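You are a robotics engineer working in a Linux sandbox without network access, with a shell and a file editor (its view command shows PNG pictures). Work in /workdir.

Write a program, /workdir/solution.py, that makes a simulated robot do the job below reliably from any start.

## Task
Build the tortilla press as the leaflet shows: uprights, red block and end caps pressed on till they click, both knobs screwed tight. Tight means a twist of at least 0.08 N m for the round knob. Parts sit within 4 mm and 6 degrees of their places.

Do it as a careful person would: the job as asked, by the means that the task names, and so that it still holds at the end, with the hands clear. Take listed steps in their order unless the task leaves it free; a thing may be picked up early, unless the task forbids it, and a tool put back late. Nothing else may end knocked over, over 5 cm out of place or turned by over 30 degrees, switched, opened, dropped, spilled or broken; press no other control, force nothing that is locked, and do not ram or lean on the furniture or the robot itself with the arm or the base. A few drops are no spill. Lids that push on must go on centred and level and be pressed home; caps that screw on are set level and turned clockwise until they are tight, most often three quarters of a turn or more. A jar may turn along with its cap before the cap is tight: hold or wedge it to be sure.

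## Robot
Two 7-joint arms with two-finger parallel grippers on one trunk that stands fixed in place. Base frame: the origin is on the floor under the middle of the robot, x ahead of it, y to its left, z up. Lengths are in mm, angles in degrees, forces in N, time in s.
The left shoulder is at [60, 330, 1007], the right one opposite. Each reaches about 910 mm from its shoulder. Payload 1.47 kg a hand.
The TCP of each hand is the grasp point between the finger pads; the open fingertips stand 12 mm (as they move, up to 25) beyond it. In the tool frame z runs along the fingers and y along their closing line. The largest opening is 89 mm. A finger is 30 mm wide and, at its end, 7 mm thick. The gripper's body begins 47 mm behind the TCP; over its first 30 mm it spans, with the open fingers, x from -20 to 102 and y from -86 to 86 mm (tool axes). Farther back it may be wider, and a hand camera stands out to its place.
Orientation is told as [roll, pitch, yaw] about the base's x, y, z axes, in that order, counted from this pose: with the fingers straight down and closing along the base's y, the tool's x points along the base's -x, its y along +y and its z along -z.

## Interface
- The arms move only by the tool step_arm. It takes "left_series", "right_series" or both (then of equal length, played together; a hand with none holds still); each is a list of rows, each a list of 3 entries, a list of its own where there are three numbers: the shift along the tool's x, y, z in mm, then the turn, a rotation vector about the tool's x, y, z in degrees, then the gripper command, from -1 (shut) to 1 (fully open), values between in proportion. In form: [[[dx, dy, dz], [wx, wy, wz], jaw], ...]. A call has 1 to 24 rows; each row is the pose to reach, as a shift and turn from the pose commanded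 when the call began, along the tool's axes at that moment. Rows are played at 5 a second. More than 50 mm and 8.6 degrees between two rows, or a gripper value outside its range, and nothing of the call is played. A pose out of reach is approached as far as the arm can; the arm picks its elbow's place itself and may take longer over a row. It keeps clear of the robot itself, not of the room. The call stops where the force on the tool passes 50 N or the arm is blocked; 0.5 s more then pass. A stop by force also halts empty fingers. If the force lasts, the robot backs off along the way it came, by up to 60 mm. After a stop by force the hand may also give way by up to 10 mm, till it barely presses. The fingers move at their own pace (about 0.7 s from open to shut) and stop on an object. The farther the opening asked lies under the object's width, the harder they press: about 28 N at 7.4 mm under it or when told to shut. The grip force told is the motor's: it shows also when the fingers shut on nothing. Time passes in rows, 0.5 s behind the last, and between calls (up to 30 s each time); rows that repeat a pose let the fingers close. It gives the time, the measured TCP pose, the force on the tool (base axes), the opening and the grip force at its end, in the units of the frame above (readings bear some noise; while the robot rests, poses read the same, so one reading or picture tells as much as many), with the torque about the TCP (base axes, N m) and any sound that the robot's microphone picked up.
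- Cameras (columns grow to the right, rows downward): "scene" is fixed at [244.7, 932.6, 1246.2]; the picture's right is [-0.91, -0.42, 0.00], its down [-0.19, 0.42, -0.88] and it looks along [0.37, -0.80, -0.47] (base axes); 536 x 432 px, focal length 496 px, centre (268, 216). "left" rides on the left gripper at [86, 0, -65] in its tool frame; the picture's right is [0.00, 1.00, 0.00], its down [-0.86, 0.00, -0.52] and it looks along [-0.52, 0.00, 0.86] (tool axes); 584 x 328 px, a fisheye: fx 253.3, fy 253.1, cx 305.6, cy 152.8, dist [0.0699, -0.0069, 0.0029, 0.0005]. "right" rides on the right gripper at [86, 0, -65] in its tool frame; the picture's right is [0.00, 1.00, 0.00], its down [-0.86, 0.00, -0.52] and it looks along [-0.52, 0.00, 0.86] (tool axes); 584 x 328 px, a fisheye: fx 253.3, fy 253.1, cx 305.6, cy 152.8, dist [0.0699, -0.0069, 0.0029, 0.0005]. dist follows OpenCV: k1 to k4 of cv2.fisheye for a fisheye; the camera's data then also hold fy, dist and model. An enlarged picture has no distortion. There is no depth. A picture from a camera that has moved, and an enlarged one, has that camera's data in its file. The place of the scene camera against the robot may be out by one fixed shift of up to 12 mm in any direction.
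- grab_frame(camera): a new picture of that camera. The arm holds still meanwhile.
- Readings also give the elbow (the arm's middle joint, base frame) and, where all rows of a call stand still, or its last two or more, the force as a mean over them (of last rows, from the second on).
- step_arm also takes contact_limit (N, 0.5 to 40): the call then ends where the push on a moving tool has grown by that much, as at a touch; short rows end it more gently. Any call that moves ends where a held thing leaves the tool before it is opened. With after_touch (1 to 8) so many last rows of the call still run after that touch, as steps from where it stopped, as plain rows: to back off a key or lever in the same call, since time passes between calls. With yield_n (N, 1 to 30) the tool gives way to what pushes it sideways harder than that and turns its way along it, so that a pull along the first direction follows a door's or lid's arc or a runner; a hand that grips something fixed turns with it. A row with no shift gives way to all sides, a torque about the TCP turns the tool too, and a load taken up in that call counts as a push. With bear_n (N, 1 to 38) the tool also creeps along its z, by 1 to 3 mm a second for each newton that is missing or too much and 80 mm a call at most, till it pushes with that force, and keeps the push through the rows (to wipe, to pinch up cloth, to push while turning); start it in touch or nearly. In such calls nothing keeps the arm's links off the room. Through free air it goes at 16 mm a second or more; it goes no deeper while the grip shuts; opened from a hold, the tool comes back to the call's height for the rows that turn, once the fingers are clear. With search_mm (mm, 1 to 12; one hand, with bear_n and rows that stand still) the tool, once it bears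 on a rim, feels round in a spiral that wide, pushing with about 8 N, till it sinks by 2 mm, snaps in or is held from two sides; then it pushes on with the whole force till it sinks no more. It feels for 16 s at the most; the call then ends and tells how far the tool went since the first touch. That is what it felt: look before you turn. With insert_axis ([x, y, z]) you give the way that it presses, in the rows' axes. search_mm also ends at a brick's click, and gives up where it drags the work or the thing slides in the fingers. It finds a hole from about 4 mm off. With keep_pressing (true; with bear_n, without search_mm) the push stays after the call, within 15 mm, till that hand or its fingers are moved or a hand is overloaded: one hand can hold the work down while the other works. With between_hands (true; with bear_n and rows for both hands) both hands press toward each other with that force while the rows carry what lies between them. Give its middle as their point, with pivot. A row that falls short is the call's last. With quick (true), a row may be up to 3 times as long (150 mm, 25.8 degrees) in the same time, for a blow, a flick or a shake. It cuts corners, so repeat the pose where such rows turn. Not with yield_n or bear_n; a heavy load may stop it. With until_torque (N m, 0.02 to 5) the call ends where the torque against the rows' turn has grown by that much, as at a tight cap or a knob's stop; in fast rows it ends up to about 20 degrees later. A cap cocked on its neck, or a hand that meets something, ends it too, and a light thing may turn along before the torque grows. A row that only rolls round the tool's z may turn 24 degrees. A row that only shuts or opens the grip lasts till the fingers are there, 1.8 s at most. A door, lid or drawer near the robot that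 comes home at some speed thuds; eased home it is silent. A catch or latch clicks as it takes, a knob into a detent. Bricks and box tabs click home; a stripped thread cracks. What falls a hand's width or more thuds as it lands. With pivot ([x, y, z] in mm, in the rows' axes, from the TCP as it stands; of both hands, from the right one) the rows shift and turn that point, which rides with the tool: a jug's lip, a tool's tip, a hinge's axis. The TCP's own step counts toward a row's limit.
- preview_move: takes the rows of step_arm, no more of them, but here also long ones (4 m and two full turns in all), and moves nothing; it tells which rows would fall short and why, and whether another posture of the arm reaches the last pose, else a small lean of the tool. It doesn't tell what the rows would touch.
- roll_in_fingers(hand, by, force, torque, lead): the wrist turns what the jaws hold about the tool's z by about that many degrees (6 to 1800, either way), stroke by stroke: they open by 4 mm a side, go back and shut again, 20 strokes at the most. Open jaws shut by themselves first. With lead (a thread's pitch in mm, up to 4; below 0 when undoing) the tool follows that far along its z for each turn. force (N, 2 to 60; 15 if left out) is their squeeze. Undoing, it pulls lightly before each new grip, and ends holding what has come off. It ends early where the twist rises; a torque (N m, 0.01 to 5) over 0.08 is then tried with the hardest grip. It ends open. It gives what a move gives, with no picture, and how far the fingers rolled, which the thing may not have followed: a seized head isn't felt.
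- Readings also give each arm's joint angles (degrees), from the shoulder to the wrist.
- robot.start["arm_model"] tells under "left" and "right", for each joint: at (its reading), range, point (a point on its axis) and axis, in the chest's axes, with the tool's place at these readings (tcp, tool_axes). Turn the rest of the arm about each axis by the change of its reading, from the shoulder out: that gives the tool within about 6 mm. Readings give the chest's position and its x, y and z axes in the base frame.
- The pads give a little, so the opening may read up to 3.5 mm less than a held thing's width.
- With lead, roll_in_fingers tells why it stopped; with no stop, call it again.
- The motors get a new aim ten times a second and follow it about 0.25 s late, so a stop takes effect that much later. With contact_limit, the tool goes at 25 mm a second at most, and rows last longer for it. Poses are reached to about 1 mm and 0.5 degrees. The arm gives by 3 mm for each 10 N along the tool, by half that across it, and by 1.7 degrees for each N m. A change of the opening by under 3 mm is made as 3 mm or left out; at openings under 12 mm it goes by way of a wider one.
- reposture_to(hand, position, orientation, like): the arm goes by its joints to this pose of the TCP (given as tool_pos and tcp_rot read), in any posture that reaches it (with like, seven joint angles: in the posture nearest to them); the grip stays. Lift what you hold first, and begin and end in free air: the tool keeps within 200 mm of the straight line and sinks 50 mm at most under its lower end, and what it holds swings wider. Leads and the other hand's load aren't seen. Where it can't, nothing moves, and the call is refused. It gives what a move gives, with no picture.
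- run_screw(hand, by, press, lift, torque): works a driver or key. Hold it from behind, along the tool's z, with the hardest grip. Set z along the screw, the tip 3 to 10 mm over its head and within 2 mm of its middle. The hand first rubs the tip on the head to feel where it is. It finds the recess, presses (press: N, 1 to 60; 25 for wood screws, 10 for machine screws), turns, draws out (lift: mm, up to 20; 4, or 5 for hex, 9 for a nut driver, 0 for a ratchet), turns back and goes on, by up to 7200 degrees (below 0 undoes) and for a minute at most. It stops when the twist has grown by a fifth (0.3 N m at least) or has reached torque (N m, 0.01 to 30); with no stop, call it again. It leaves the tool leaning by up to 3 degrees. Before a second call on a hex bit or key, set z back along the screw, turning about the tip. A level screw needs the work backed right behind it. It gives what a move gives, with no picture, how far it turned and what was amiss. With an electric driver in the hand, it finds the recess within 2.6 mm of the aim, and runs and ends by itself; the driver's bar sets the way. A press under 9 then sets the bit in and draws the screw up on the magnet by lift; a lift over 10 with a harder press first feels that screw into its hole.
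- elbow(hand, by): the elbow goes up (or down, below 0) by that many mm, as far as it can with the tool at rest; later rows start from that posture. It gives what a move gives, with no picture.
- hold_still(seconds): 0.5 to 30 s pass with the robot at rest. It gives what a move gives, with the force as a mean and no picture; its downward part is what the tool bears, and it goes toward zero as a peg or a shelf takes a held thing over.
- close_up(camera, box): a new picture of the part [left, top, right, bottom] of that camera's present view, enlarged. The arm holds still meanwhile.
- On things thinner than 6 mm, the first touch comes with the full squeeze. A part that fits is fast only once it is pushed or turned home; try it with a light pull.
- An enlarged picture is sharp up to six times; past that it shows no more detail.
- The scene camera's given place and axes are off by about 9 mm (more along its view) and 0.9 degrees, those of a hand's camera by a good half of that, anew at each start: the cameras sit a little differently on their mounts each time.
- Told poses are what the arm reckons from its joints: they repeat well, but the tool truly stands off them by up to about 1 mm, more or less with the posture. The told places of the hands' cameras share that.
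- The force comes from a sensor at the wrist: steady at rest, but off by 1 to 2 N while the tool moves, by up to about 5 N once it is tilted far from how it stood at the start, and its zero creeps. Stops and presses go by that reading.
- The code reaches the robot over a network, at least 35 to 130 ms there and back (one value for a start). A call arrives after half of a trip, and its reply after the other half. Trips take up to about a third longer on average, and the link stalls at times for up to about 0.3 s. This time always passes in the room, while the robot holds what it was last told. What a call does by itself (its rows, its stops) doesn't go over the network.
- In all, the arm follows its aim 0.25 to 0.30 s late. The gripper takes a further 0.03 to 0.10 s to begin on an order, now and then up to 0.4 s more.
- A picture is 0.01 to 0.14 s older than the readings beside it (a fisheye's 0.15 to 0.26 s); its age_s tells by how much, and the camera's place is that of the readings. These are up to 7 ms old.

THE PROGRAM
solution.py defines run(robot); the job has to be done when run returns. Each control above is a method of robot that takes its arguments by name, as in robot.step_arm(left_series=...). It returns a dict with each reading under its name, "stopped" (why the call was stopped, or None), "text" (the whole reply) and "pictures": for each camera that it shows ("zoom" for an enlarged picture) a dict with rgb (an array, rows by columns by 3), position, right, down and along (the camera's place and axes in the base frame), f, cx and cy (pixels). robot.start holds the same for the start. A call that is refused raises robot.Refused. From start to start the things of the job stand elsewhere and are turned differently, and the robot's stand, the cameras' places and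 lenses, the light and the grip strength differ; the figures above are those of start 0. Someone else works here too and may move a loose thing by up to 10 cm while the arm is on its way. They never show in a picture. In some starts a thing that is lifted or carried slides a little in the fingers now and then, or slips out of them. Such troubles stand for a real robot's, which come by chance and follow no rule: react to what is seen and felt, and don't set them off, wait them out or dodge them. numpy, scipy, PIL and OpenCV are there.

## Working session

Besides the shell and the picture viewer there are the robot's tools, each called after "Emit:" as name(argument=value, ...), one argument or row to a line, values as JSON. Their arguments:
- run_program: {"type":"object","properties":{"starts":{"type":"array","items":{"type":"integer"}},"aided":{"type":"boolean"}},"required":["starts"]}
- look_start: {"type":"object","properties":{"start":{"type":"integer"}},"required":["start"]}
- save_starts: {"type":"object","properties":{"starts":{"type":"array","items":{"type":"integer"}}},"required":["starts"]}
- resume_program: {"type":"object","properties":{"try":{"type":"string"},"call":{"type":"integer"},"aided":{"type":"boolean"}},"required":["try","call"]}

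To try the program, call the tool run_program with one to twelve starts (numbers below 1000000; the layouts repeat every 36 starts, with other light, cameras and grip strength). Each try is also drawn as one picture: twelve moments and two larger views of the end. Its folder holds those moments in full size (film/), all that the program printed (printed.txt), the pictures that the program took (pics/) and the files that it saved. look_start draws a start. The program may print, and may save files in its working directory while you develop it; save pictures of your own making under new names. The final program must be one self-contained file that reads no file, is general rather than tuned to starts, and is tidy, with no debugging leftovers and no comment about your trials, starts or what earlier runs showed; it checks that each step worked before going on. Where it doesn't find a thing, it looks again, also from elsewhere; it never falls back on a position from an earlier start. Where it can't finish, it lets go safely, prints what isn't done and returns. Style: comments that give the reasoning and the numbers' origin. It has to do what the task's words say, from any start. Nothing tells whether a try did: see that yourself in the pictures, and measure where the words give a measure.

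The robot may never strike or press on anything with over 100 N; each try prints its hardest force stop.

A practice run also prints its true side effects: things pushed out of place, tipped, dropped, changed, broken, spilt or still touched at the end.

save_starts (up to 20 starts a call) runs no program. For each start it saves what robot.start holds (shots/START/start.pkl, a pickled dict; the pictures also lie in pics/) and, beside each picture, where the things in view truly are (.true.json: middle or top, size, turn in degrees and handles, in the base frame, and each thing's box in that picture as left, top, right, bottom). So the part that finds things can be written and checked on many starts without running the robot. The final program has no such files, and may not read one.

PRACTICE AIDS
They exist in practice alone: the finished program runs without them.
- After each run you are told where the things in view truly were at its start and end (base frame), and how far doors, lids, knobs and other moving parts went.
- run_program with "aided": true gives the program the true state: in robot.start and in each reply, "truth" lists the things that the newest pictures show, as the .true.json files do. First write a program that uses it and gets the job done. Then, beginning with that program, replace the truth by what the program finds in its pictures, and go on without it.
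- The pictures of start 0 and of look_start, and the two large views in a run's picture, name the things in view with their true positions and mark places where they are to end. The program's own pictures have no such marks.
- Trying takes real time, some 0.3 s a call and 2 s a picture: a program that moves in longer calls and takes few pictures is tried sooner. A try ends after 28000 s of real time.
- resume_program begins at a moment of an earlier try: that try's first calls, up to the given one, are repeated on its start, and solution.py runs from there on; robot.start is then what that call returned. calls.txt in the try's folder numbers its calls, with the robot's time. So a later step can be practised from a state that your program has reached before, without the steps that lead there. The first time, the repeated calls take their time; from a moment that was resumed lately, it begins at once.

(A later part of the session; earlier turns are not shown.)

```bash
cd /workdir && sed -n 1,300p src/i_hands.py
```

```text
# ----------------------------------------------------------------------------
# Looking about
# ----------------------------------------------------------------------------
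class Eyes:
    """Looks for things with the hands' cameras, and keeps the bench up to date."""

    def __init__(self, link, bench):
        self.link, self.bench, self.arms = link, bench, link.arms
        self.centre = None      # where the base was found; the kit is laid out round it
        # Of the present step: from where it has been watched, how often it has failed, and the clicks before it.
        self.watched, self.failures, self.clicks = [], 0, 0

    @property
    def free(self):
        return [arm for arm in self.arms if not arm.held and not arm.busy]

    def go(self, arm, T, then=None):
        """Travels to T, with the other hand out of the way unless it is at work."""
        other = arm.other
        near = min(np.linalg.norm((other.pose - P)[:2, 3]) for P in (T, arm.pose, (T + arm.pose) / 2))
        if near < 420 and not other.busy:
            park(self.bench, other)
        travel(self.bench, arm, T, then)

    def viewpoint(self, arm, point, distance, bearing=None, slant=25):
        """A tool pose from which the camera sees a point from that far, slant degrees off the vertical,
        and if it can, from the given bearing. Returns its cost too."""
        options = []
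        for twist, tilt in itertools.product(range(0, 360, 15), (-30, -15, 0, 15, 30)):
            # The camera sees from 5 to 42 degrees off the fingers' line, with the picture's middle at 31.
            R, slope = turn(Z, twist) @ turn(Y, -tilt) @ DOWN, np.clip(slant, tilt + 5, tilt + 42)
            eye = point + distance * turn(Z, twist) @ turn(Y, -slope) @ Z
            cost = abs(slope - slant) / 8 + ((slope - tilt - 25) / 20) ** 2 + gap(pose(rotation=R), arm.pose)[1] / 180
            if bearing is not None:
                cost += (wrap(twist + 180 - bearing) / 30) ** 2
            options.append((cost, pose(eye - R @ CAMERA_MOUNT[:3, 3], R)))
        tools = np.array([T for _, T in options])
        costs = vec(*(cost for cost, _ in options)) + arm_cost(arm, tools)
        costs[self.bench.hand_room(arm, tools, FULL_OPENING) < 15] = np.inf
        return costs.min(), tools[costs.argmin()]

    def look_from(self, arm, point, radius, distance, bearing=None, slant=25):
        cost, T = self.viewpoint(arm, point, distance, bearing, slant)
        if not np.isfinite(cost):
            raise Trouble(f"the {arm.side} camera cannot get a view")
        arm.asked_opening = FULL_OPENING
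        self.go(arm, T)
        return arm.look(point, radius)

    def look_at(self, point, radius, distance, bearing=None, slant=25):
        """The same, with the free hand that is better placed."""
        arm = min(self.free, key=lambda arm: self.viewpoint(arm, point, distance, bearing, slant)[0] + gap(arm.pose, pose(point))[0] / 250)
        return self.look_from(arm, point, radius, distance, bearing, slant)

    def find_base(self):
        """Looks from where the hands stand, and if need be from other places at that height."""
        for shift in ((0, 0), (60, -120), (-40, 240), (100, -120)):
            results = []
            for arm in self.arms:
                if any(shift):
                    arm.move(arm.within_reach(shifted(arm.pose, (shift[0], arm.sign * shift[1], 0))))
                results.append(base_in(arm.look(apply(arm.pose @ CAMERA_MOUNT, 300 * Z), 270)))
            quality, T = best_of(results)
            if quality > 0.55:
                base = Thing(BASE, pose(T[:3, 3], turn(Z, heading(T[:3, 0]))))
                base.seat, self.centre, self.bench.table = np.eye(4), T[:3, 3], T[2, 3] - BASE_HEIGHT
                self.bench.things.append(base)
                return
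        raise Trouble("the base is nowhere to be seen")

    def calibrate(self, arm):
        """Finds how the camera truly sits on the hand, from views of the base with the hand turned and tilted."""
        bench, middle = self.bench, self.bench.press[:3, 3]
        toward = heading(arm.shoulder - middle)
        views = [self.look_from(arm, middle, 175, distance, toward + arm.sign * bearing, slant)
                 for distance, bearing, slant in ((320, 50, 20), (270, 70, 60), (300, 140, 25), (320, 215, 0))]
        results = []
        for half_turn in (0, 180):      # its ends differ only in the spacing of the mortises
            base = Body(alone(BASE), bench.press @ pose(rotation=turn(Z, half_turn)), (20, 20, 10, 0.1, 0.1, 5))
            copies = [copy.copy(view) for view in views]
            error, = fit_all([base], copies, (20, 10, 5, 2.5, 1.5), [copies], (5, 5, 12, 1, 1, 1))
            results.append((base.score, base.T, arm.mount_error @ error))
        score, T, arm.mount_error = best_of(results)
        log("calibrate", arm.side, pp(T), [round(r[0], 2) for r in results], np.round(difference(arm.mount_error, np.eye(4)), 2).tolist())  # DEBUG
        if score < 0.5:
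            raise Trouble(f"the {arm.side} camera's pictures of the base do not agree")
        bench.press, bench.table = T, T[2, 3] - BASE_HEIGHT
        white = np.median([sample(view.blurred(3), view.project(T[None, None, :3, 3]))[0, 0] for view in views], 0)
        arm.white = white / white.mean()

    def scan(self, spots, slant=0):
        """A chart from pictures of these spots on the table, 480 mm wide each."""
        spots = np.array([(x, y, self.bench.table + 10) for x, y in spots])
        views = [self.look_at(spot, 240, 340, 0 if slant == 0 else 180, slant) for spot in spots]
        return Chart(views, spots.min(0) - 240, spots.max(0) + (330, 240, 0), self.bench.table + 20)

    def survey(self):
        """Finds the kit and what else stands about. The parts lie up to 530 mm to either side of the base."""
        ring = ((-70, 220), (-70, 440), (130, 440), (130, 220))
        chart = self.scan([self.centre[:2] + (x, side * y) for side in (1, -1) for x, y in ring])
        find_furniture(self.bench, chart)
        for shape, count in KIT.items():
            search(self.bench, chart, shape, count, self.bench.table + vec(0, 5, 10))
        find_clutter(self.bench, chart)
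        overlay("survey a", chart.views[:4], [(t.shape, t.T) for t in self.bench.things])  # DEBUG
        overlay("survey b", chart.views[4:], [(t.shape, t.T) for t in self.bench.things])  # DEBUG

    def floors(self, near):
        """The heights that a part may lie on there: table, board, half on each, base and plate."""
        on_press = np.linalg.norm(near[:2] - self.bench.press[:2, 3]) < 300
        return self.bench.table + vec(0, 5, 10, BASE_HEIGHT, BASE_HEIGHT + 14)[:5 if on_press else 3]

    def inspect(self, thing):
        """Looks at a thing from near by, from as many sides as it takes to be sure how it lies."""
        shape, views, quality = thing.shape, [], 0
        middle = np.r_[thing.middle[:2], min(thing.middle[2], self.bench.table + 60)]
        reach = shape.radius + 30
        for bearing in (215, 140, 285, 70, 0):
            views.append(self.look_at(middle, reach, 130 + 0.9 * shape.radius, bearing, 38))
            if len(views) < 2:
                continue
            chart = Chart(views, middle - reach, middle + reach, middle[2])
            results = [settle(self.bench, thing, thing.T, views)] + candidates(self.bench, chart, thing, 1, self.floors(middle))
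            quality, T = best_of(results)
            # Only its hole tells one end of an upright or a cap from the other.
            spots = np.concatenate([shape.seen_spots(apply(inv(T), view.camera[:3, 3])) for view in views])
            told = shape not in (CHEEK, POST, CAP) or COLOURS.index("hole") in spots[:, 3]
            if (quality > SURE and told) or (quality < LIKELY and len(views) > 2):
                break
        log("inspect", shape.name, len(views), quality, pp(T), gap(T, thing.T))  # DEBUG
        overlay("inspect " + shape.name, views, [(shape, T)], 0.5)  # DEBUG
        if quality > LIKELY + 0.05:
            thing.T, thing.sure = T, True

    def hunt(self, shape, near):
        """Searches for a missing part round a place, then all over the table from other places than before."""
        areas = [[near[:2] + (x, y) for x, y in ((-40, 70), (60, -70))]] if near is not None else []
        areas += [[self.centre[:2] + (x, y) for y in ys for x in (-110, 110)] for ys in ((-110, 110), (330, 560), (-330, -560))]
        count = len(self.bench.every(shape))
        for slant, spots in itertools.product((0, 25), areas):
            search(self.bench, self.scan(spots, slant), shape, KIT[shape] - count, self.floors(np.mean(spots, 0)))
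            if len(self.bench.every(shape)) > count:
                return
        self.bench.phantoms.clear()
        raise Trouble(f"a {shape.name} is nowhere to be seen")

    def make_sure(self, shape):
        """Sees to it that all loose parts of a shape are known, and how they lie."""
        bench = self.bench
        for _ in range(8):
            doubtful = [thing for thing in bench.loose(shape) if not thing.sure]
            if doubtful:
                self.inspect(doubtful[0])
                if not doubtful[0].sure:
                    bench.things.remove(doubtful[0])
                    bench.phantoms.append((shape, doubtful[0].middle))
                    self.hunt(shape, doubtful[0].middle)
            elif len(bench.every(shape)) < KIT[shape]:
                self.hunt(shape, None)
            else:
                return
        raise Trouble(f"a {shape.name} cannot be made out")

    def group(self, things, spread):
        """Mounted things as one body, in the press frame."""
        level = pose(self.bench.press[:3, 3], turn(Z, heading(self.bench.press[:3, 0])))
        return Body([(thing.shape, thing.seat) for thing in things], level, spread, self.bench.screens(things, level[:3, 3]))

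    def fit_press(self, views):
        """Measures where the press stands, as this camera sees it from here. Tells whether it was seen.
        A fit has a reach of about 5 mm, so a poor one is begun anew from places round about."""
        tries = []
        for x, y in sorted(itertools.product((0, -8, 8), repeat=2), key=np.linalg.norm):
            frame = self.group(self.bench.frame, (3, 3, 1.5, 0.2, 0.2, 1.5))
            frame.T = frame.start = frame.T @ pose((x, y, 0))
            fit_all([frame], views, (6, 3, 1.5))
            tries.append((frame.score, frame.T))
            if frame.score > 0.6:
                break
        score, T = best_of(tries)
        log("  press", difference(T, self.bench.press), score, len(tries))  # DEBUG
        if score > 0.42:
            self.bench.press = T
        return score > 0.42

    def find_press(self):
        """Searches for the press round its last place, in case it has been moved."""
        bench = self.bench
        yaw, members = heading(bench.press[:3, 0]), [(thing.shape, thing.seat) for thing in bench.mounted]
        for slant, aside in ((0, 60), (25, 130)):
            chart = self.scan([bench.press[:2, 3] + (0, y) for y in (aside, -aside)], slant)
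            guesses = chart.guesses(BASE, Z, [bench.table], 4, (yaw - 60, yaw + 60), members)
            fits = [fit(members, T, chart.views, (5, 5, 1, 0.2, 0.2, 3), (8, 4, 2)) for _, T in guesses + [(0, bench.press)]]
            score, T = best_of(fits)
            log("find press", score, difference(T, bench.press), [g[0] for g in guesses], [f[0] for f in fits])  # DEBUG
            overlay("find press", chart.views, [(s, T @ p) for s, p in members])  # DEBUG
            if score > 0.45:
                bench.press = T
                return
        raise Trouble("the base is nowhere to be seen")


# ----------------------------------------------------------------------------
# Picking up, putting down and pressing
# ----------------------------------------------------------------------------
ROLL_OPENING = 39.0     # between two strokes on a knob
KNOB_HOLD = 23.5        # the fingertips' height over a knob's foot; its head reaches from 19 to 32 mm


class Hands(Eyes):
    def grasp(self, plan):
        arm, thing = plan.arm, plan.thing
        back = pose((0, 0, -APPROACH))
        size = thing.shape.radius + 20
        # Two looks on the way in, a good 30 degrees apart, fix its place to some tenths of a mm.
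        ready = thing.T @ plan.tool @ back
        arm.asked_opening = FULL_OPENING
        aside = [arm.within_reach(shifted(ready @ pose((x, 0, -20)), 65 * Z)) for x in (-60, -30, 0)]
        self.go(arm, aside[np.argmax(np.minimum(self.bench.hand_room(arm, np.array(aside), FULL_OPENING), 20))], thing.T @ plan.tool)
        views = [arm.look(thing.middle, size)]
        arm.asked_opening = plan.opening
        travel(self.bench, arm, ready)
        views.append(arm.look(thing.middle, size))
        quality, T = judge(self.bench, thing, thing.T, views, (3, 3, 2, 3, 3, 3), (5, 2.5, 1.5))
        # Highlights on rounded edges feign a tilt of some degrees, so lying flat is given the benefit of the doubt.
        up = max(thing.shape.rests, key=lambda up: T[2, :3] @ up)
        if angle(T[:3, :3] @ up, Z) < 9:
            level = pose(np.r_[T[:2, 3], thing.T[2, 3]], aligning(T[:3, :3] @ up, Z) @ T[:3, :3])
            flat = judge(self.bench, thing, level, views, (2, 2, 0.3, 0.1, 0.1, 2), (4, 2.5, 1.5))
            log("  flat", flat[0], quality, difference(T, flat[1]))  # DEBUG
            quality, T = flat if flat[0] > quality - 0.04 else (quality, T)
        log("  pick fit", quality, difference(T, thing.T))  # DEBUG
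        overlay("pick " + thing.shape.name, views, [(thing.shape, T)], 0.6)  # DEBUG
        if quality < LIKELY or gap(T, thing.T)[0] > 6:
            raise Trouble(f"the {thing.shape.name} is not where it was")
        thing.T = T
        tool = T @ plan.tool
        arm.follow(line_poses(arm.pose, tool @ pose((0, 0, -14)), 12))
        if arm.move(tool, 3, contact_limit=7):
            log("  touched at", difference(arm.pose, tool), arm.force)  # DEBUG
            if gap(arm.pose, tool)[0] > 4:
                arm.move(tool @ back)
                raise Trouble(f"the fingers met something on the way to the {thing.shape.name}")
            arm.shift(1.5 * Z)
        there = arm.pose
        arm.grip(0)
        log("  grip", arm.opening, plan.width, difference(there, tool))  # DEBUG
        if not -4.5 < arm.opening - plan.width < 2:
            arm.grip(plan.opening)
            arm.move(tool @ back)
            raise Trouble(f"the fingers did not close on the {thing.shape.name}")
        # The pads centre and square the part; along them it stays where it lay.
        miss = (inv(tool) @ there)[:3, 3] * (1, 0, 1)
        arm.held, arm.in_hand, arm.width = thing, shifted(plan.in_hand, -miss), arm.opening

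    def let_go(self, arm):
        thing, arm.held = arm.held, None
        thing.sure = False
        arm.grip(arm.width + RELEASE_PLAY + 1.5)
        arm.move(arm.pose @ pose((0, 0, -APPROACH)), 12)
        return thing

    def best_twin(self, arm, goal):
        """Of the poses in which the held part looks the same at its goal, the one that suits the hand."""
        twins = np.array(arm.held.shape.twins)
        slack = Goal(goal.T, goal.way_in, goal.lean_limit + 15, goal.watch)
        costs = slack.costs(self.bench, arm, arm.held, (twins @ inv(arm.in_hand))[None], [arm.width])[0]
        tools = goal.T @ twins @ inv(arm.in_hand)
        turning = [gap(T, arm.pose)[1] / 200 for T in tools]
        return twins[np.argmin(np.minimum(costs, 50 + np.minimum(arm_cost(arm, tools), 50)) + turning)]

    def put_down(self, arm, goal):
        T = goal.T @ self.best_twin(arm, goal)
        tool = T @ inv(arm.in_hand)
        self.go(arm, shifted(tool, 25 * Z), tool)
        if not arm.move(shifted(tool, 4 * Z), 2, contact_limit=3):
            arm.move(shifted(tool, -4 * Z), 0.7, contact_limit=2.5)
        log("  put down", difference(arm.pose, tool), arm.force)  # DEBUG
        self.let_go(arm).T = T

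    def lay_aside(self, arm):
        """Puts the held part down on a free spot, whichever way up suits the hand."""
        tools = (np.array(arm.held.shape.twins) @ inv(arm.in_hand))[None]
        places = [Goal(place.T, lean_limit=LEAN_LIMIT + 10) for place in stopovers(self.bench, arm.held)]
        self.put_down(arm, min(places, key=lambda place: place.costs(self.bench, arm, arm.held, tools, [arm.width]).min()))

    def take(self, shape, goal):
        """Gets a part of this shape into a hand, so that it can go to the goal. Returns the arm."""
        shun = []
        for _ in range(8):
            self.make_sure(shape)
            plan = plan_move(self.bench, self.arms, self.bench.loose(shape), goal, shun)
            if plan is None:
                raise Trouble(f"no hand can take the {shape.name}")
            log("plan", shape.name, plan.arm.side, plan.cost, pp(plan.thing.T @ plan.tool), plan.opening, plan.goal is goal or pp(plan.goal.T))  # DEBUG
            try:
                self.grasp(plan)
                plan.arm.follow([shifted(plan.arm.pose, up * Z) for up in (6, 12, 24, 45)])
```

```bash
cd /workdir && sed -n 300,600p src/i_hands.py
```

```text
                plan.arm.follow([shifted(plan.arm.pose, up * Z) for up in (6, 12, 24, 45)])
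                if plan.goal is goal:
                    return plan.arm
                self.put_down(plan.arm, plan.goal)
            except Trouble as trouble:
                log("TROUBLE", trouble)  # DEBUG
                if plan.arm.held:
                    raise
                shun.append(plan.thing.T @ plan.tool)
            plan.thing.sure = False
        raise Trouble(f"the {shape.name} cannot be taken as needed")

    def held_body(self, arm, slide=(0, 0, 0)):
        """The held part as a body. It can slide along the pads and turn on them: x, z and the angle."""
        pads = pose((0, 0, tip_reach(arm.width) - 8))
        T = arm.pose @ pads @ pose((slide[0], 0, slide[1]), turn(Y, slide[2]))
        return Body([(arm.held.shape, inv(pads) @ arm.in_hand)], T, (2, 0.5, 2, 0.6, 3, 0.6),
                    self.bench.screens([arm.held], T[:3, 3]), T[:3, :3])

    def watch(self, arm, hosts, tool, spot, radius):
        """Takes the other hand to where its camera best adds to what this hand's own will see of the held part
        and the hosts, with the tool at a pose. Sides that have been tried for this seat count less."""
        bodies = [self.held_body(arm), self.group(hosts, (1, 1, 1, 1, 1, 1))]
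        bodies[0].T = tool @ inv(arm.pose) @ bodies[0].T
        bodies[1].screens = self.bench.screens(hosts + [arm.held], spot) + [(arm.held.shape, tool @ arm.in_hand)]

        def knowledge(eye, whole):
            hand = (hand_shape(arm.width, whole), tool)
            return np.linalg.inv(sum(body.doubt(eye, hand, spot, radius) for body in bodies))

        own, options = np.eye(6) / 9 + knowledge(apply(tool, CAMERA_MOUNT[:3, 3]), False), []
        distance = 200 + radius
        for bearing, slant in itertools.product(range(0, 360, 20), (50, 68)):
            cost, T = self.viewpoint(arm.other, spot, distance, bearing, slant)
            if cost < 12:
                doubt = np.diag(np.linalg.inv(own + knowledge(apply(T, CAMERA_MOUNT[:3, 3]), True)))
                error = np.sqrt(doubt[:3].sum() + 0.15 * doubt[3:].sum())
                tried = sum(np.linalg.norm(T[:3, 3] - place) < 110 for place in self.watched)
                options.append((error + 0.03 * cost + 0.3 * tried, T))
        arm.other.asked_opening = FULL_OPENING
        for cost, T in sorted(options, key=lambda option: option[0])[:8:2]:
            log("  watch", cost, pp(T), np.sqrt(np.diag(np.linalg.inv(own))))  # DEBUG
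            self.watched.append(T[:3, 3])
            with contextlib.suppress(Trouble):
                return self.go(arm.other, T)
        raise Trouble(f"the {arm.other.side} camera cannot get a view")

    def compare(self, arm, hosts, spot, radius, gripped):
        """Measures the held part and the hosts together, in pictures from both hands that show both, so that the
        errors of cameras and arms cancel. gripped: how the part sat at first. Returns the hosts' press frame."""
        bench, shape = self.bench, arm.held.shape
        aside, own = arm.other.look(spot, radius), arm.look(spot, radius)
        arm.in_hand = gripped
        tries = [self.held_body(arm, slide) for slide in itertools.product((0, -7, 7), (0, 7), (0, -12, 12))]
        for body in tries:
            fit_all([body], [aside], (6, 3, 1.5))
        slid, part = max(tries, key=lambda body: body.score), self.held_body(arm)
        log("  slid", tries[0].score, slid.score, difference(slid.T, part.T))  # DEBUG
        part.T = tries[0].T
        if slid.score > tries[0].score + 0.08:
            part.T = part.start = slid.T
        host = self.group(hosts, (1.2, 1.2, 1.2, 0.2, 0.2, 0.4) if hosts == bench.frame else (2, 2, 1.2, 0.5, 0.5, 2))
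        moves = fit_all([part, host], [aside, own], (5, 2.5, 1.2), [[aside]], (1, 1, 1, 0.2, 0.2, 0.2))
        in_hand = inv(arm.pose) @ part.T @ part.members[0][1]
        log("  compare", difference(in_hand, gripped), part.score, "host", difference(host.T, host.start), host.score, "cam", difference(moves[0], np.eye(4)))  # DEBUG
        overlay("compare " + shape.name, [aside, own], [(s, body.T @ p) for body in (part, host) for s, p in body.members])  # DEBUG
        if host.score < 0.35:
            raise Trouble("the press is not where it was")
        if part.score < 0.35:
            raise Trouble(f"the {shape.name} does not sit in the fingers as it should")
        arm.in_hand, arm.held.T = in_hand, arm.pose @ in_hand
        return host.T

    def line_up(self, arm, hosts, seat, way, lean_limit, tip, radius):
        """Brings the held part to the start of its way in. Returns the tool's pose for the part at its seat."""
        frame, gripped = self.bench.press, arm.in_hand
        seat = seat @ self.best_twin(arm, Goal(frame @ seat, frame[:3, :3] @ way, lean_limit, tip))
        spot = apply(frame, apply(seat, tip) - way + 4 * unit(way))

        def tool(back=0):
            return frame @ shifted(seat, -back * way) @ inv(arm.in_hand)

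        # It is first checked from 45 mm higher, where neither a slide nor a moved press does harm.
        self.go(arm, arm.within_reach(shifted(tool(1), 45 * Z)), tool())
        arm.busy = True
        self.watch(arm, hosts, tool(1), spot, radius)
        frame = self.compare(arm, hosts, spot + 25 * Z, radius + 25, gripped)
        for _ in range(3):
            before = tool()
            travel(self.bench, arm, tool(1), tool())
            frame = self.compare(arm, hosts, spot, radius, gripped)
            if max(gap(tool(), before)) < 2:
                break
        park(self.bench, arm.other)
        arm.busy = False
        return tool()

    def advance(self, arm, tool, way, stops, limit):
        """Goes toward a tool pose along a unit vector, halting so many mm short of it, till the push has grown by
        limit. The arm is off by about 0.5 mm anew after each move, so only half of each error is put right.
        Returns how many mm are left."""
        idle = arm.force
        for short in stops:
            error = difference(arm.pose, tool)
            error[:3] -= (error[:3] @ way) * way
            # While the tool moves, the sensor is off by up to 2 N.
            stopped = arm.move(nudged(shifted(tool, -short * way), error / 2), 1.2, contact_limit=max(limit, 3))
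            log("   advance", short, inv(pose(rotation=self.bench.press[:3, :3]))[:3, :3] @ difference(arm.pose, tool)[:3], difference(arm.pose, tool)[3:], arm.force - idle, bool(stopped))  # DEBUG
            if stopped or (idle - arm.force) @ way > limit:
                break
            if np.linalg.norm(np.cross(arm.pose[:3, 3] - tool[:3, 3], way)) > 3:
                raise Trouble(f"the {arm.side} arm cannot keep to its line")
        return (tool[:3, 3] - arm.pose[:3, 3]) @ way

    def feel_in(self, arm, tool, way):
        """Lets the held part feel round for the hole on whose rim it has landed."""
        reply = arm.stay(3, bear_n=9, search_mm=3, insert_axis=(arm.pose[:3, :3].T @ way).tolist())
        log("   feel in", reply["stopped"], difference(arm.pose, tool), arm.force)  # DEBUG
        arm.check_hold()
        return (tool[:3, 3] - arm.pose[:3, 3]) @ way

    @contextlib.contextmanager
    def way_out(self, arm):
        """If what is done in here goes wrong, the hand goes back the way it came."""
        start = arm.pose
        try:
            yield
        except Trouble:
            arm.move(start, 4, contact_limit=25)
            raise

    def press_down(self, top, clicks):
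        """Presses with shut fingertips on a point of the press, given in its frame, till there is a click more."""
        bench = self.bench
        tools = np.array([bench.press @ pose(top + tip_reach(0) * Z, hand_rotation(twist)) for twist in (0, 180)])
        costs = [np.minimum(arm_cost(arm, tools), 99) + [max(gap(T, arm.pose)) / 100 for T in tools] for arm in self.arms]
        a, k = np.unravel_index(np.argmin(costs), (2, 2))
        arm, tool = self.arms[a], tools[k]
        arm.asked_opening = 0
        self.go(arm, shifted(tool, 30 * Z), tool)
        with self.way_out(arm):
            if self.advance(arm, tool, -Z, (14, -4), 4) < 20:
                for force in (14, 26, 38):      # push fits take up to about 35 N
                    if self.link.clicks == clicks:
                        arm.stay(5, bear_n=force)
                        log("   bear", force, difference(arm.pose, tool), arm.force, self.link.clicks - clicks)  # DEBUG
        arm.shift(35 * Z)

    def pusher(self, arm, point, way):
        """Takes a hand with shut fingertips near a point, to push it along a level way. Returns the pose at the touch."""
        bench, tools, back = self.bench, [], pose((0, 0, -110))
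        for twist, bearing, tilt in itertools.product(range(0, 360, 30), range(-75, 76, 15), (15, 25, 35, 45, 55)):
            R = hand_rotation(twist, tilt * np.cross(turn(Z, bearing) @ way, Z))
            ahead = R.T @ way
            # The tips are 30 x 14 mm. A corner of them touches, or the whole of an edge that lies square to the way.
            touch = np.r_[(15, 7) * np.tanh(6 * ahead[:2]), tip_reach(0)]
            depth = np.abs(ahead[:2]) @ (15, 7) - ahead[:2] @ touch[:2]
            tools.append(pose(point - R @ touch - depth * way, R))
        tools = np.array(tools)
        near = pose(-14 * way) @ tools
        apart = np.minimum(*(bench.hand_room(arm, stack, 0, bench.things) for stack in (tools, near @ back)))
        costs = arm_cost(arm, tools) + arm_cost(arm, near @ back) / 2 + 0.3 / np.maximum(tools[:, :3, 2] @ way, 0.01)
        costs += np.where((bench.hand_room(arm, near, 0) > 8) & (apart > 5), 50 / np.maximum(apart, 1), np.inf)
        arm.asked_opening = 0
        for k in np.argsort(costs)[:30:5]:
            log("  pusher", costs[k], pp(tools[k]), apart[k])  # DEBUG
            with contextlib.suppress(Trouble):
                if np.isfinite(costs[k]):
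                    # It comes along its fingers: straight above, the other arm's wrist may be in the way.
                    self.go(arm, near[k] @ back, tools[k])
                    travel(bench, arm, near[k])
                    return tools[k]
        raise Trouble(f"the {arm.side} hand cannot get there to push")

    def squeeze(self, arm, way, idle):
        """Pushes along a way in small steps till there is a click, while the other hand holds against it.
        idle: the forces that both hands read when free."""
        hands, ways, clicks = (arm, arm.other), (way, -way), self.link.clicks

        def pushes():
            return vec(*((free - hand.force) @ along for hand, along, free in zip(hands, ways, idle)))

        def step(lengths):
            self.link.call("step_arm", **{hand.side + "_series": hand.rows([shifted(hand.pose, length * along)] * 2)
                                          for hand, along, length in zip(hands, ways, lengths)})
            log("   squeeze", np.array(lengths), pushes(), arm.pose[:3, 3], arm.other.pose[:3, 3], self.link.clicks - clicks)  # DEBUG

        for _ in range(24):
            push, hold = pushes()
            if self.link.clicks > clicks or push > 40:      # push fits take up to about 35 N
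                break
            # An arm gives by about 0.4 mm for each N. Holding with 2 N more keeps the pin's head on its upright.
            step((1.5, np.clip(0.4 * (push + 2 - hold) + 1.5 * (push > 3), -2, 3)))
        for _ in range(4):      # both have to ease off together, or the one would shove the press
            if pushes().max() > 3.5:
                step(-0.35 * np.maximum(pushes() - 1, 0))

    def stroke(self, arm, knob, place):
        """The longest run of tool poses at a place, clockwise 3 degrees apart, in which the parted fingers have room.
        Between the lever and the post, the plate's knob leaves them about 40 degrees."""
        tools = np.array([pose(place, hand_rotation(twist)) for twist in range(720, 0, -3)])
        free = (self.bench.hand_room(arm, tools, ROLL_OPENING + 2, [knob]) > 0) & (np.abs(arm.posture(tools)[1]) < 150)
        runs = [np.arange(k, k + np.argmin(np.r_[free[k:k + 57], False])) for k in range(120)]
        return tools[min(runs, key=lambda run: arm_cost(arm, tools[run]).max(initial=0) - len(run) / 4)]

    def screw(self, knob, floor, shift):
        """Screws a knob down to a floor, stroke by stroke, draws it aside by shift and tightens it once more.
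        Its thread takes 6 turns of 1 mm. The twist is about twice the 0.08 N m that the task asks for."""
        def place():
            return np.r_[knob.T[:2, 3], floor + KNOB_HOLD + tip_reach(30)]

        strokes = {arm: self.stroke(arm, knob, place()) for arm in self.arms}
        arm = min(self.arms, key=lambda arm: arm_cost(arm, strokes[arm]).max(initial=0) - len(strokes[arm]) / 4)
        stroke = strokes[arm]
        log("  stroke", arm.side, len(stroke), [len(s) for s in strokes.values()])  # DEBUG
        if len(stroke) < 6:
            raise Trouble("there is no room to turn the knob")
        arm.asked_opening = ROLL_OPENING
        self.go(arm, shifted(stroke[0], 42 * Z), stroke[-1])
        views = [arm.look(knob.middle, 40)]
        arm.move(shifted(stroke[0], 22 * Z))
        views.append(arm.look(knob.middle, 40))
        upright = pose(np.r_[knob.T[:2, 3], floor + 3])
        score, knob.T = fit(alone(KNOB), upright, views, (2, 2, 3, 0.3, 0.3, 0.1), (6, 3, 1.5))
        log("  knob", score, difference(knob.T, upright))  # DEBUG
        overlay("screw", views, [(KNOB, knob.T)], 0.6)  # DEBUG
        if score < 0.45:
            raise Trouble("the knob is not on its stud")
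        stroke = pose(place() - stroke[0, :3, 3]) @ stroke
        height, by, rolled, stops = np.clip(knob.T[2, 3] - floor, 0, 6), 3 * (len(stroke) - 1), 0, 0
        try:
            while stops < 2:
                if rolled > 3400 or arm.move(shifted(stroke[0], max(height - rolled / 360, 0) * Z), 6, contact_limit=8):
                    raise Trouble("the knob does not get tight")
                if stops:
                    arm.grip(0)
                    self.nudge(arm, shifted(arm.pose, shift))
                    stroke, shift, arm.asked_opening = pose(shift) @ stroke, 0 * Z, ROLL_OPENING
                reply = self.link.call("roll_in_fingers", hand=arm.side, by=by, torque=0.15, lead=1)
                rolled += max(reply["fingers rolled"], 15)
                stops = stops + 1 if "twist" in (reply["stopped"] or "") else 0
                log("   rolled", rolled, reply["stopped"], arm.force)  # DEBUG
        finally:
            arm.shift(45 * Z, 12)

    def nudge(self, arm, tool):
        """Makes a short move exactly; each try ends up to 0.7 mm off its aim."""
        for _ in range(4):
            if np.linalg.norm((arm.pose - tool)[:2, 3]) > 0.4:
                arm.move(tool, 1, contact_limit=12)
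                log("   nudge", difference(arm.pose, tool), arm.force)  # DEBUG

    def measure(self, things, spot, radius, bearings):
        """Looks at the press from the given sides of it, and measures how it stands and how the things lie on it."""
        bench = self.bench
        for lost in (False, True):
            if lost:
                self.find_press()
            views = [self.look_at(apply(bench.press, spot), radius, 120 + radius, heading(bench.press[:3, 0]) + bearing, 30)
                     for bearing in bearings]
            if self.fit_press(views):
                break
        bodies = [self.group(bench.frame, (1, 1, 1, 0.2, 0.2, 0.4))]
        for thing in things:    # each may have swung about its hinge
            hinge = pose(apply(thing.seat, HINGES[thing.shape]))
            tries = [Body([(thing.shape, inv(hinge) @ thing.seat)], bench.press @ hinge @ pose(rotation=turn(Z, yaw)),
                          (2, 1.5, 0.7, 0.4, 0.5, 1.5), bench.screens([thing], thing.middle)) for yaw in (0, -2, 2)]
            fit_all(tries, views, (5, 2.5, 1.5))
            bodies.append(max(tries, key=lambda body: body.score))
        fit_all(bodies, views, (2.5, 1.2), [[view] for view in views], (1, 1, 1, 0.2, 0.2, 0.2))
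        overlay("measure", views, [(s, body.T @ p) for body in bodies for s, p in body.members])  # DEBUG
        for thing, body in zip(things, bodies[1:]):
            log("  measure", thing.shape.name, body.score, pp(inv(SEATS[thing.shape][0]) @ inv(bodies[0].T) @ body.T @ body.members[0][1]), bodies[0].score)  # DEBUG
            if body.score < 0.35:
                raise Trouble(f"the {thing.shape.name} is not where it was put")
            thing.seat = inv(bodies[0].T) @ body.T @ body.members[0][1]
        bench.press = bodies[0].T
```

```bash
cd /workdir && cat src/j_base.py src/k_job.py
```

```text
# ----------------------------------------------------------------------------
# Setting the base straight
# ----------------------------------------------------------------------------
# Turned so, the cheeks are on the side of the left board and the posts on that of the right one,
# where they lie, and pins and caps go in just as they lie on their board, along the robot's x.
WORK_HEADING = -90
BASE_RIM = np.array([(x, y, -BASE_HEIGHT + 6) for x in np.linspace(-140, 140, 15) for y in np.linspace(-85, 85, 9)
                     if abs(x) == 140 or abs(y) == 85])


def base_room(bench, poses):
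    points = apply_each(np.array(poses), BASE_RIM)
    return bench.room(points, bench.every(BASE), table=False).min(1)


def work_place(bench):
    """Where the base is best built on: as near as the boards show the table to reach, but no nearer than
    560 mm, where a leaning hand would crowd the trunk; between the shoulders; and clear of everything."""
    nearest = min(board.T[0, 3] for board in bench.every(PLATE_BOARD, LEVER_BOARD)) - 80
    spots = np.array([(nearest + x, y, bench.press[2, 3]) for x in range(0, 130, 10) for y in range(-160, 161, 10)])
    poses = [pose(spot, turn(Z, WORK_HEADING)) for spot in spots]
    leaflets = [np.maximum(leaflet.T[0, 3] - spots[:, 0], 0) for leaflet in bench.every(LEAFLET)]
    cost = np.abs(spots[:, 0] - 560) / 40 + np.abs(spots[:, 1] + 20) / 60 + np.maximum(45 - base_room(bench, poses), 0) / 6
    cost += sum(np.maximum(190 - distance, 0) / 20 for distance in leaflets)
    return poses[np.argmin(cost)]


def base_path(bench, goal):
    """Poses that slide the base to the goal. It turns where it has most room: here, there, or on a spot between."""
    start = bench.press
    yaw, by = heading(start[:3, 0]), wrap(heading(goal[:3, 0]) - heading(start[:3, 0]))
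    middle, options = (start[:3, 3] + goal[:3, 3]) / 2, []
    vias = [middle + (x, y, 0) for x in range(-30, 61, 30) for y in range(-90, 91, 30)] + [middle, start[:3, 3], goal[:3, 3]]
    for via, turning, (first, second) in itertools.product(vias, (by, by - 360 * np.sign(by)), ((0, 1), (0.5, 0.5))):
        stops = [(start[:3, 3], 0), (via, first), (via, second), (goal[:3, 3], 1)]
        poses = []
        for (a, s), (b, t) in itertools.pairwise(stops):
            count = int(np.ceil(max(np.linalg.norm(b - a) / 10, abs(turning) * (t - s) / 4)))
            poses += [pose(a + k * (b - a), turn(Z, yaw + turning * (s + k * (t - s)))) for k in np.arange(1, count + 1) / max(count, 1)]
        # Dragged by one end it strays by up to 15 mm.
        options.append((len(poses) + 0.3 * np.maximum(25 - base_room(bench, poses), 0).sum(), poses))
    return min(options, key=lambda option: option[0])[1]


def slide_base(hands):
    """Drags the base by the web between two mortises, stroke by stroke, looking after each."""
    bench = hands.bench
    goal = work_place(bench)
    log("work place", pp(goal))  # DEBUG
    for _ in range(9):
        distance, turning = gap(bench.press, goal)
        if distance < 20 and turning < 7:
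            return
        path = np.array([bench.press] + base_path(bench, goal))
        options = []
        for arm, (x, y), twist in itertools.product(hands.arms, ((-HINGE_X, CHEEK_Y), (HINGE_X, POST_Y)), (0, 180)):
            grip = pose((x, 0, 7), hand_rotation(twist))
            costs = arm_cost(arm, path @ grip)
            costs[1:][np.abs(np.diff(arm.posture(path @ grip)[1])) > 90] = np.inf
            costs[bench.hand_room(arm, path @ grip, 2 * y - 14, bench.every(BASE)) < 5] = np.inf
            count = min(np.isfinite(np.cumsum(costs)).sum(), 32)
            if count > 1:
                options.append((costs[:count].mean() - count, arm, grip, 2 * y - 18.8, count))
        if not options:
            raise Trouble("no hand can take hold of the base")
        _, arm, grip, web, count = min(options, key=lambda option: option[0])
        # The fingers are 13 mm thick in an 18.8 mm mortise: 2.5 mm off the web they have play both ways.
        arm.asked_opening = web + 5
        hands.go(arm, shifted(bench.press @ grip, 45 * Z))
        if not hands.fit_press([arm.look(apply(bench.press, grip[:3, 3] * (1, 0, 0)), 80)]):
            hands.find_press()
            continue
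        arm.move(shifted(bench.press @ grip, 24 * Z), 12)
        if arm.move(bench.press @ grip, 3, contact_limit=8):
            arm.shift(45 * Z)
            continue
        arm.grip(0)
        stopped = arm.follow(list(path[1:count] @ grip))
        log("drag", arm.side, count, len(path), stopped, arm.opening, arm.force)  # DEBUG
        arm.grip(web + 5)
        # The gripped end went with the hand, but the base lags by some degrees about it.
        end = pose(np.r_[arm.pose[:2, 3], bench.press[2, 3]], turn(Z, heading((arm.pose @ inv(grip))[:3, 0])))
        guesses = [end @ pose(rotation=turn(Z, lag)) @ pose(grip[:3, 3] * (-1, 0, 0)) for lag in range(-15, 16, 3)]
        bench.press = guesses[5]
        arm.shift(45 * Z, 8)
        view = hands.look_from(arm, bench.press[:3, 3], 190, 330)
        screens = bench.screens(bench.every(BASE), end[:3, 3])
        score, bench.press = best_of(fit(alone(BASE), T, [view], (8, 8, 1, 0.2, 0.2, 4), (10, 5, 2), screens) for T in guesses)
        log("base at", pp(bench.press), score)  # DEBUG
        if score < 0.5:
            hands.find_press()
        overlay("base", [view], [(BASE, bench.press)])  # DEBUG
    raise Trouble("the base could not be set straight")


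# ----------------------------------------------------------------------------
# The steps of the leaflet
# ----------------------------------------------------------------------------
class Builder(Hands):
    def started(self, shape, seat):
        """A loose part of this shape that an earlier attempt has left on its way into the seat, or None."""
        if len(self.free) == 2:
            self.make_sure(shape)
            for thing in self.bench.loose(shape):
                if engaged(shape, inv(self.bench.press) @ thing.T, [seat]):
                    return thing
        return None

    def fetch(self, shape, hosts, seat, way, lean_limit, tip, radius):
        """Takes a part and lines it up before its seat on the hosts. way: how it goes in, in the press frame;
        tip: its point that leads. Returns the arm, the tool's pose at the seat, and the way's direction."""
        press = self.bench.press
        holding = [arm for arm in self.arms if arm.held]
        arm = holding[0] if holding else self.take(shape, Goal(press @ seat, press[:3, :3] @ way, lean_limit, tip))
        checkpoint(self.link, self.bench, "taken " + shape.name)  # DEBUG
        tool = self.line_up(arm, hosts, seat, way, lean_limit, tip, radius)
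        return arm, tool, self.bench.press[:3, :3] @ unit(way)

    def mount(self, thing, seat):
        thing.seat, thing.T = seat, self.bench.press @ seat

    def push_on(self, shape, seat):
        """Sets an upright or the block 11 mm into its hole, lets it drop the rest of the way, and presses it home."""
        hosts = self.bench.every(PLATE) if shape is BLOCK else self.bench.frame
        seat, (foot, top) = hosts[0].seat @ seat, np.sort(shape.corners[:, 2])[[0, -1]]
        thing = self.started(shape, seat)
        if not thing:
            arm, tool, way = self.fetch(shape, hosts, shifted(seat, (ENTRY[shape] - 11) * Z), -18 * Z, 55, foot * Z, 60)
            with self.way_out(arm):
                left = self.advance(arm, tool, way, (14.5, 12.5, 8, 0), 8)
                if left > 8:
                    left = self.feel_in(arm, tool, way)
                if left > 8:
                    raise Trouble(f"the {shape.name} does not go into its hole")
            thing = self.let_go(arm)
        thing.T = self.bench.press @ seat
        self.press_down(apply(seat, top * Z), self.clicks)
        if self.link.clicks == self.clicks:
            raise Trouble(f"the {shape.name} did not click")
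        self.mount(thing, seat)

    def lay(self, shape, seat):
        """Lays the plate or the lever between its uprights. Caught on one, it turns in the fingers at 3 N."""
        thing = self.started(shape, seat)
        if not thing:
            arm, tool, way = self.fetch(shape, self.bench.frame, seat, -39 * Z, 16, HINGES[shape], 100)
            with self.way_out(arm):
                if self.advance(arm, tool, way, (36, 33, 30, 27, 16, 6, 2.5, -3), 2) > 5:
                    raise Trouble(f"the {shape.name} does not go between the uprights")
            thing = self.let_go(arm)
        self.mount(thing, seat)
        try:
            self.straighten(thing, 0.9)
        except Trouble:
            thing.seat = None
            raise

    def straighten(self, thing, play):
        """Sees to it that the plate or the lever lies within play mm of its hinge line and 1.5 mm of the middle line.
        Between their uprights both can swing by 3 degrees."""
        bench, shape = self.bench, thing.shape
        seat, hinge = SEATS[shape][0], HINGES[shape]
        points = np.array([hinge, hinge * (-0.6, 0, 1)])
        for tries in range(4):
            self.measure([thing], apply(seat, hinge * (0.3, 0, 1)), 135, (-90, 90))
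            errors = apply(thing.seat, points) - apply(seat, points)
            log("  errors", errors)  # DEBUG
            if abs(errors[0, 0]) < play + 0.2 * tries and abs(errors[1, 1]) < 1.5 + 0.3 * tries:
                return
            plan = plan_move(bench, self.free, [thing], Goal(bench.press @ seat, 0 * Z, 31), stops=False)
            if plan is None or tries == 3:
                break
            self.grasp(plan)
            shift = apply(bench.press, apply(seat, points)) - apply(bench.press, apply(thing.seat, points))
            swing = np.degrees((errors[1, 1] - errors[0, 1]) / (points[0, 0] - points[1, 0]))
            pivot = apply(thing.T, hinge)
            tool = pose(pivot + shift[0] * (1, 1, 0), turn(Z, swing)) @ pose(-pivot) @ plan.arm.pose
            self.nudge(plan.arm, tool)
            self.let_go(plan.arm)
            self.mount(thing, seat)
        raise Trouble(f"the {shape.name} does not lie straight")

    def pin(self, shape, seat):
        """Slides a pin through two uprights and what lies between them, halfway between their holes."""
        bench, length = self.bench, shape.corners[:, 2].max()
        host, = bench.every(PLATE if shape is LONG_PIN else LEVER)
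        if self.failures:
            self.straighten(host, 0.6)
        thing = self.started(shape, seat)
        if thing:
            arm, way = self.free[int(thing.middle[1] < 0)], bench.press[:3, 1]
            short = (apply(bench.press @ seat, 0 * Z) - thing.T[:3, 3]) @ way
            tool = shifted(self.pusher(arm, apply(thing.T, -16 * Z), way), short * way)
            left = self.advance(arm, tool, way, (*np.arange(short, 4, -12), -2), 7)
            arm.move(shifted(arm.pose, -12 * way) @ pose((0, 0, -30)))
            if left > 4:
                raise Trouble(f"the {shape.name} is stuck")
        else:
            aim = shifted(seat, 0.5 * (apply(host.seat, HINGES[host.shape]) - seat[:3, 3]) * X)
            arm, tool, way = self.fetch(shape, bench.frame, aim, (length + 7) * Y, 20, length * Z, 80)
            stops = np.r_[length + 4, length + 1.5, np.arange(length - 4, 4, -11), -1]
            with self.way_out(arm):
                left = self.advance(arm, tool, way, stops, 6)
                for _ in range(2):
                    if left > 3:
                        left = self.feel_in(arm, tool, way)
                        left = self.advance(arm, tool, way, stops[stops < left - 1], 6)
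                if left > 3:
                    raise Trouble(f"the {shape.name} does not go through")
            thing = self.let_go(arm)
        self.mount(thing, seat)

    def cap(self, shape, seat):
        """Presses a cap onto the end of its pin, while the other hand backs the pin's head."""
        bench = self.bench
        pin = min(bench.every(LONG_PIN, SHORT_PIN), key=lambda pin: gap(pin.seat, seat)[0])
        thing, way = self.started(CAP, seat), -bench.press[:3, 1]
        if thing:   # it hangs on the pin already, so fingertips will do
            arm = self.arms[int(thing.middle[1] < 0)]
            tool = self.pusher(arm, apply(thing.T, 18 * Z), way)
            stops = (8, -3)
        else:
            arm, tool, way = self.fetch(CAP, bench.frame, seat, -19 * Y, 20, 0 * Z, 45)
            stops = (16, 13.5, 9, 4, -2)
        other, arm.busy = arm.other, True
        backing = self.pusher(other, apply(pin.T, -16 * Z), -way)
        idle = arm.force, other.force
        with self.way_out(other), self.way_out(arm):
            self.advance(other, backing, -way, (7, -3), 2.5)
            checkpoint(self.link, self.bench, "backed")  # DEBUG
            left = self.advance(arm, tool, way, stops, 4)
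            if left > 10 and not thing:
                left = self.feel_in(arm, tool, way)
            if left > 10:
                raise Trouble("the cap does not go onto its pin")
            self.squeeze(arm, way, idle)
        other.follow([shifted(other.pose, 14 * way) @ pose((0, 0, -back)) for back in (0, 40, 80)])
        if thing:
            arm.move(shifted(arm.pose, -12 * way) @ pose((0, 0, -30)))
        thing, arm.busy = thing or self.let_go(arm), False
        if self.link.clicks == self.clicks:
            raise Trouble("the cap did not click")
        self.mount(thing, seat)
        self.measure([], 0 * Z, 150, (-90,))

    def knob(self, shape, seat):
        """Sets a knob on its stud and screws it tight. The plate and the lever can swing by some mm on their pins,
        so each is drawn straight by its knob; the plate first, as it takes the lever along."""
        bench = self.bench
        host, = bench.every(LEVER if seat[2, 3] > 50 else PLATE)

        def find_stud():
            self.measure(bench.every(PLATE, LEVER), vec(-10, 0, 45), 150, (-90, 90))
            return host.seat @ inv(SEATS[host.shape][0]) @ seat

        stud = find_stud()
        thing = self.started(KNOB, stud)
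        if not thing:
            arm, tool, way = self.fetch(KNOB, [host], shifted(stud, 6 * Z), -12 * Z, 3, 0 * Z, 45)
            with self.way_out(arm):     # the stud's first 4 to 5 mm go in freely
                left = self.advance(arm, tool, way, (9, 6.5, 3, -3), 3)
                if left > 3:
                    left = self.feel_in(arm, tool, way)
                if left > 3:
                    raise Trouble("the knob does not go onto its stud")
            thing = self.let_go(arm)
            checkpoint(self.link, self.bench, "knob set")  # DEBUG
        for _ in range(3):
            self.screw(thing, (bench.press @ stud)[2, 3], (seat - stud)[1, 3] * bench.press[:3, 1])
            stud = find_stud()
            thing.T = bench.press @ stud
            log("  stud off", (stud - seat)[:3, 3])  # DEBUG
            if abs((stud - seat)[1, 3]) < 1.6:
                return self.mount(thing, stud)
        raise Trouble(f"the {host.shape.name} does not lie straight")

    def look_round(self):
        self.bench.things.clear()
        self.find_base()
        for arm in self.arms:
            self.calibrate(arm)
        self.survey()

    def steps(self):
        """What is to be done, in the leaflet's order: a name and a function for each step."""
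        yield "finding the kit", self.look_round
        yield "setting the base straight", functools.partial(slide_base, self)
        names = {CAP: ("the short pin's cap", "the long pin's cap"), KNOB: ("the plate's knob", "the lever's knob")}
        order = ((CHEEK, self.push_on), (POST, self.push_on), (PLATE, self.lay), (LONG_PIN, self.pin), (BLOCK, self.push_on),
                 (LEVER, self.lay), (SHORT_PIN, self.pin), (CAP, self.cap), (KNOB, self.knob))
        for shape, step in order:
            usual = [f"the {which} {shape.name}" for which in ("first", "second")] if KIT[shape] > 1 else [f"the {shape.name}"]
            for name, seat in zip(names.get(shape, usual), SEATS[shape]):
                yield name, functools.partial(step, shape, seat)

    def attempt(self, name, step):
        """Does a step, and tells whether it worked. After a failure it looks at the press anew;
        after two, a held part is laid down and taken again."""
        self.watched, self.clicks = [], self.link.clicks
        for self.failures in range(8):
            try:
                if self.failures and self.bench.every(*KIT):
                    self.measure([], 0 * Z, 170, (-90,))
                for arm in self.arms:
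                    if arm.held and self.failures and self.failures % 2 == 0:
                        self.lay_aside(arm)
                step()
                return True
            except Exception as trouble:    # whatever went wrong, the hands have to be looked after
                print(f"{name}: {trouble}")
                log("TROUBLE", name, trouble if isinstance(trouble, Trouble) else traceback.format_exc(limit=-3))  # DEBUG
                stop_on_trouble()  # DEBUG
                for arm in self.arms:
                    arm.busy = False
        return False

    def leave(self):
        """Puts down what is still held, and takes both hands clear."""
        for arm in self.arms:
            with contextlib.suppress(Trouble):
                if arm.held:
                    self.lay_aside(arm)
            with contextlib.suppress(Trouble):
                if arm.held:    # then on whatever is under it
                    arm.shift((self.bench.table - arm.pose[2, 3]) * Z, 3, contact_limit=3)
                    self.let_go(arm)
            with contextlib.suppress(Trouble):
                if self.bench.things:
                    park(self.bench, arm)


def run(robot):
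    builder = Builder(Link(robot), Bench())
    steps = list(builder.steps())
    builder, steps = resumed(builder, steps)  # DEBUG
    while steps and builder.attempt(*steps[0]):
        checkpoint(builder.link, builder.bench, steps[0][0].replace("'", ""))  # DEBUG
        steps.pop(0)
    builder.leave()
    print("Not done: " + ", ".join(name for name, _ in steps) if steps else "The press is built.")
```

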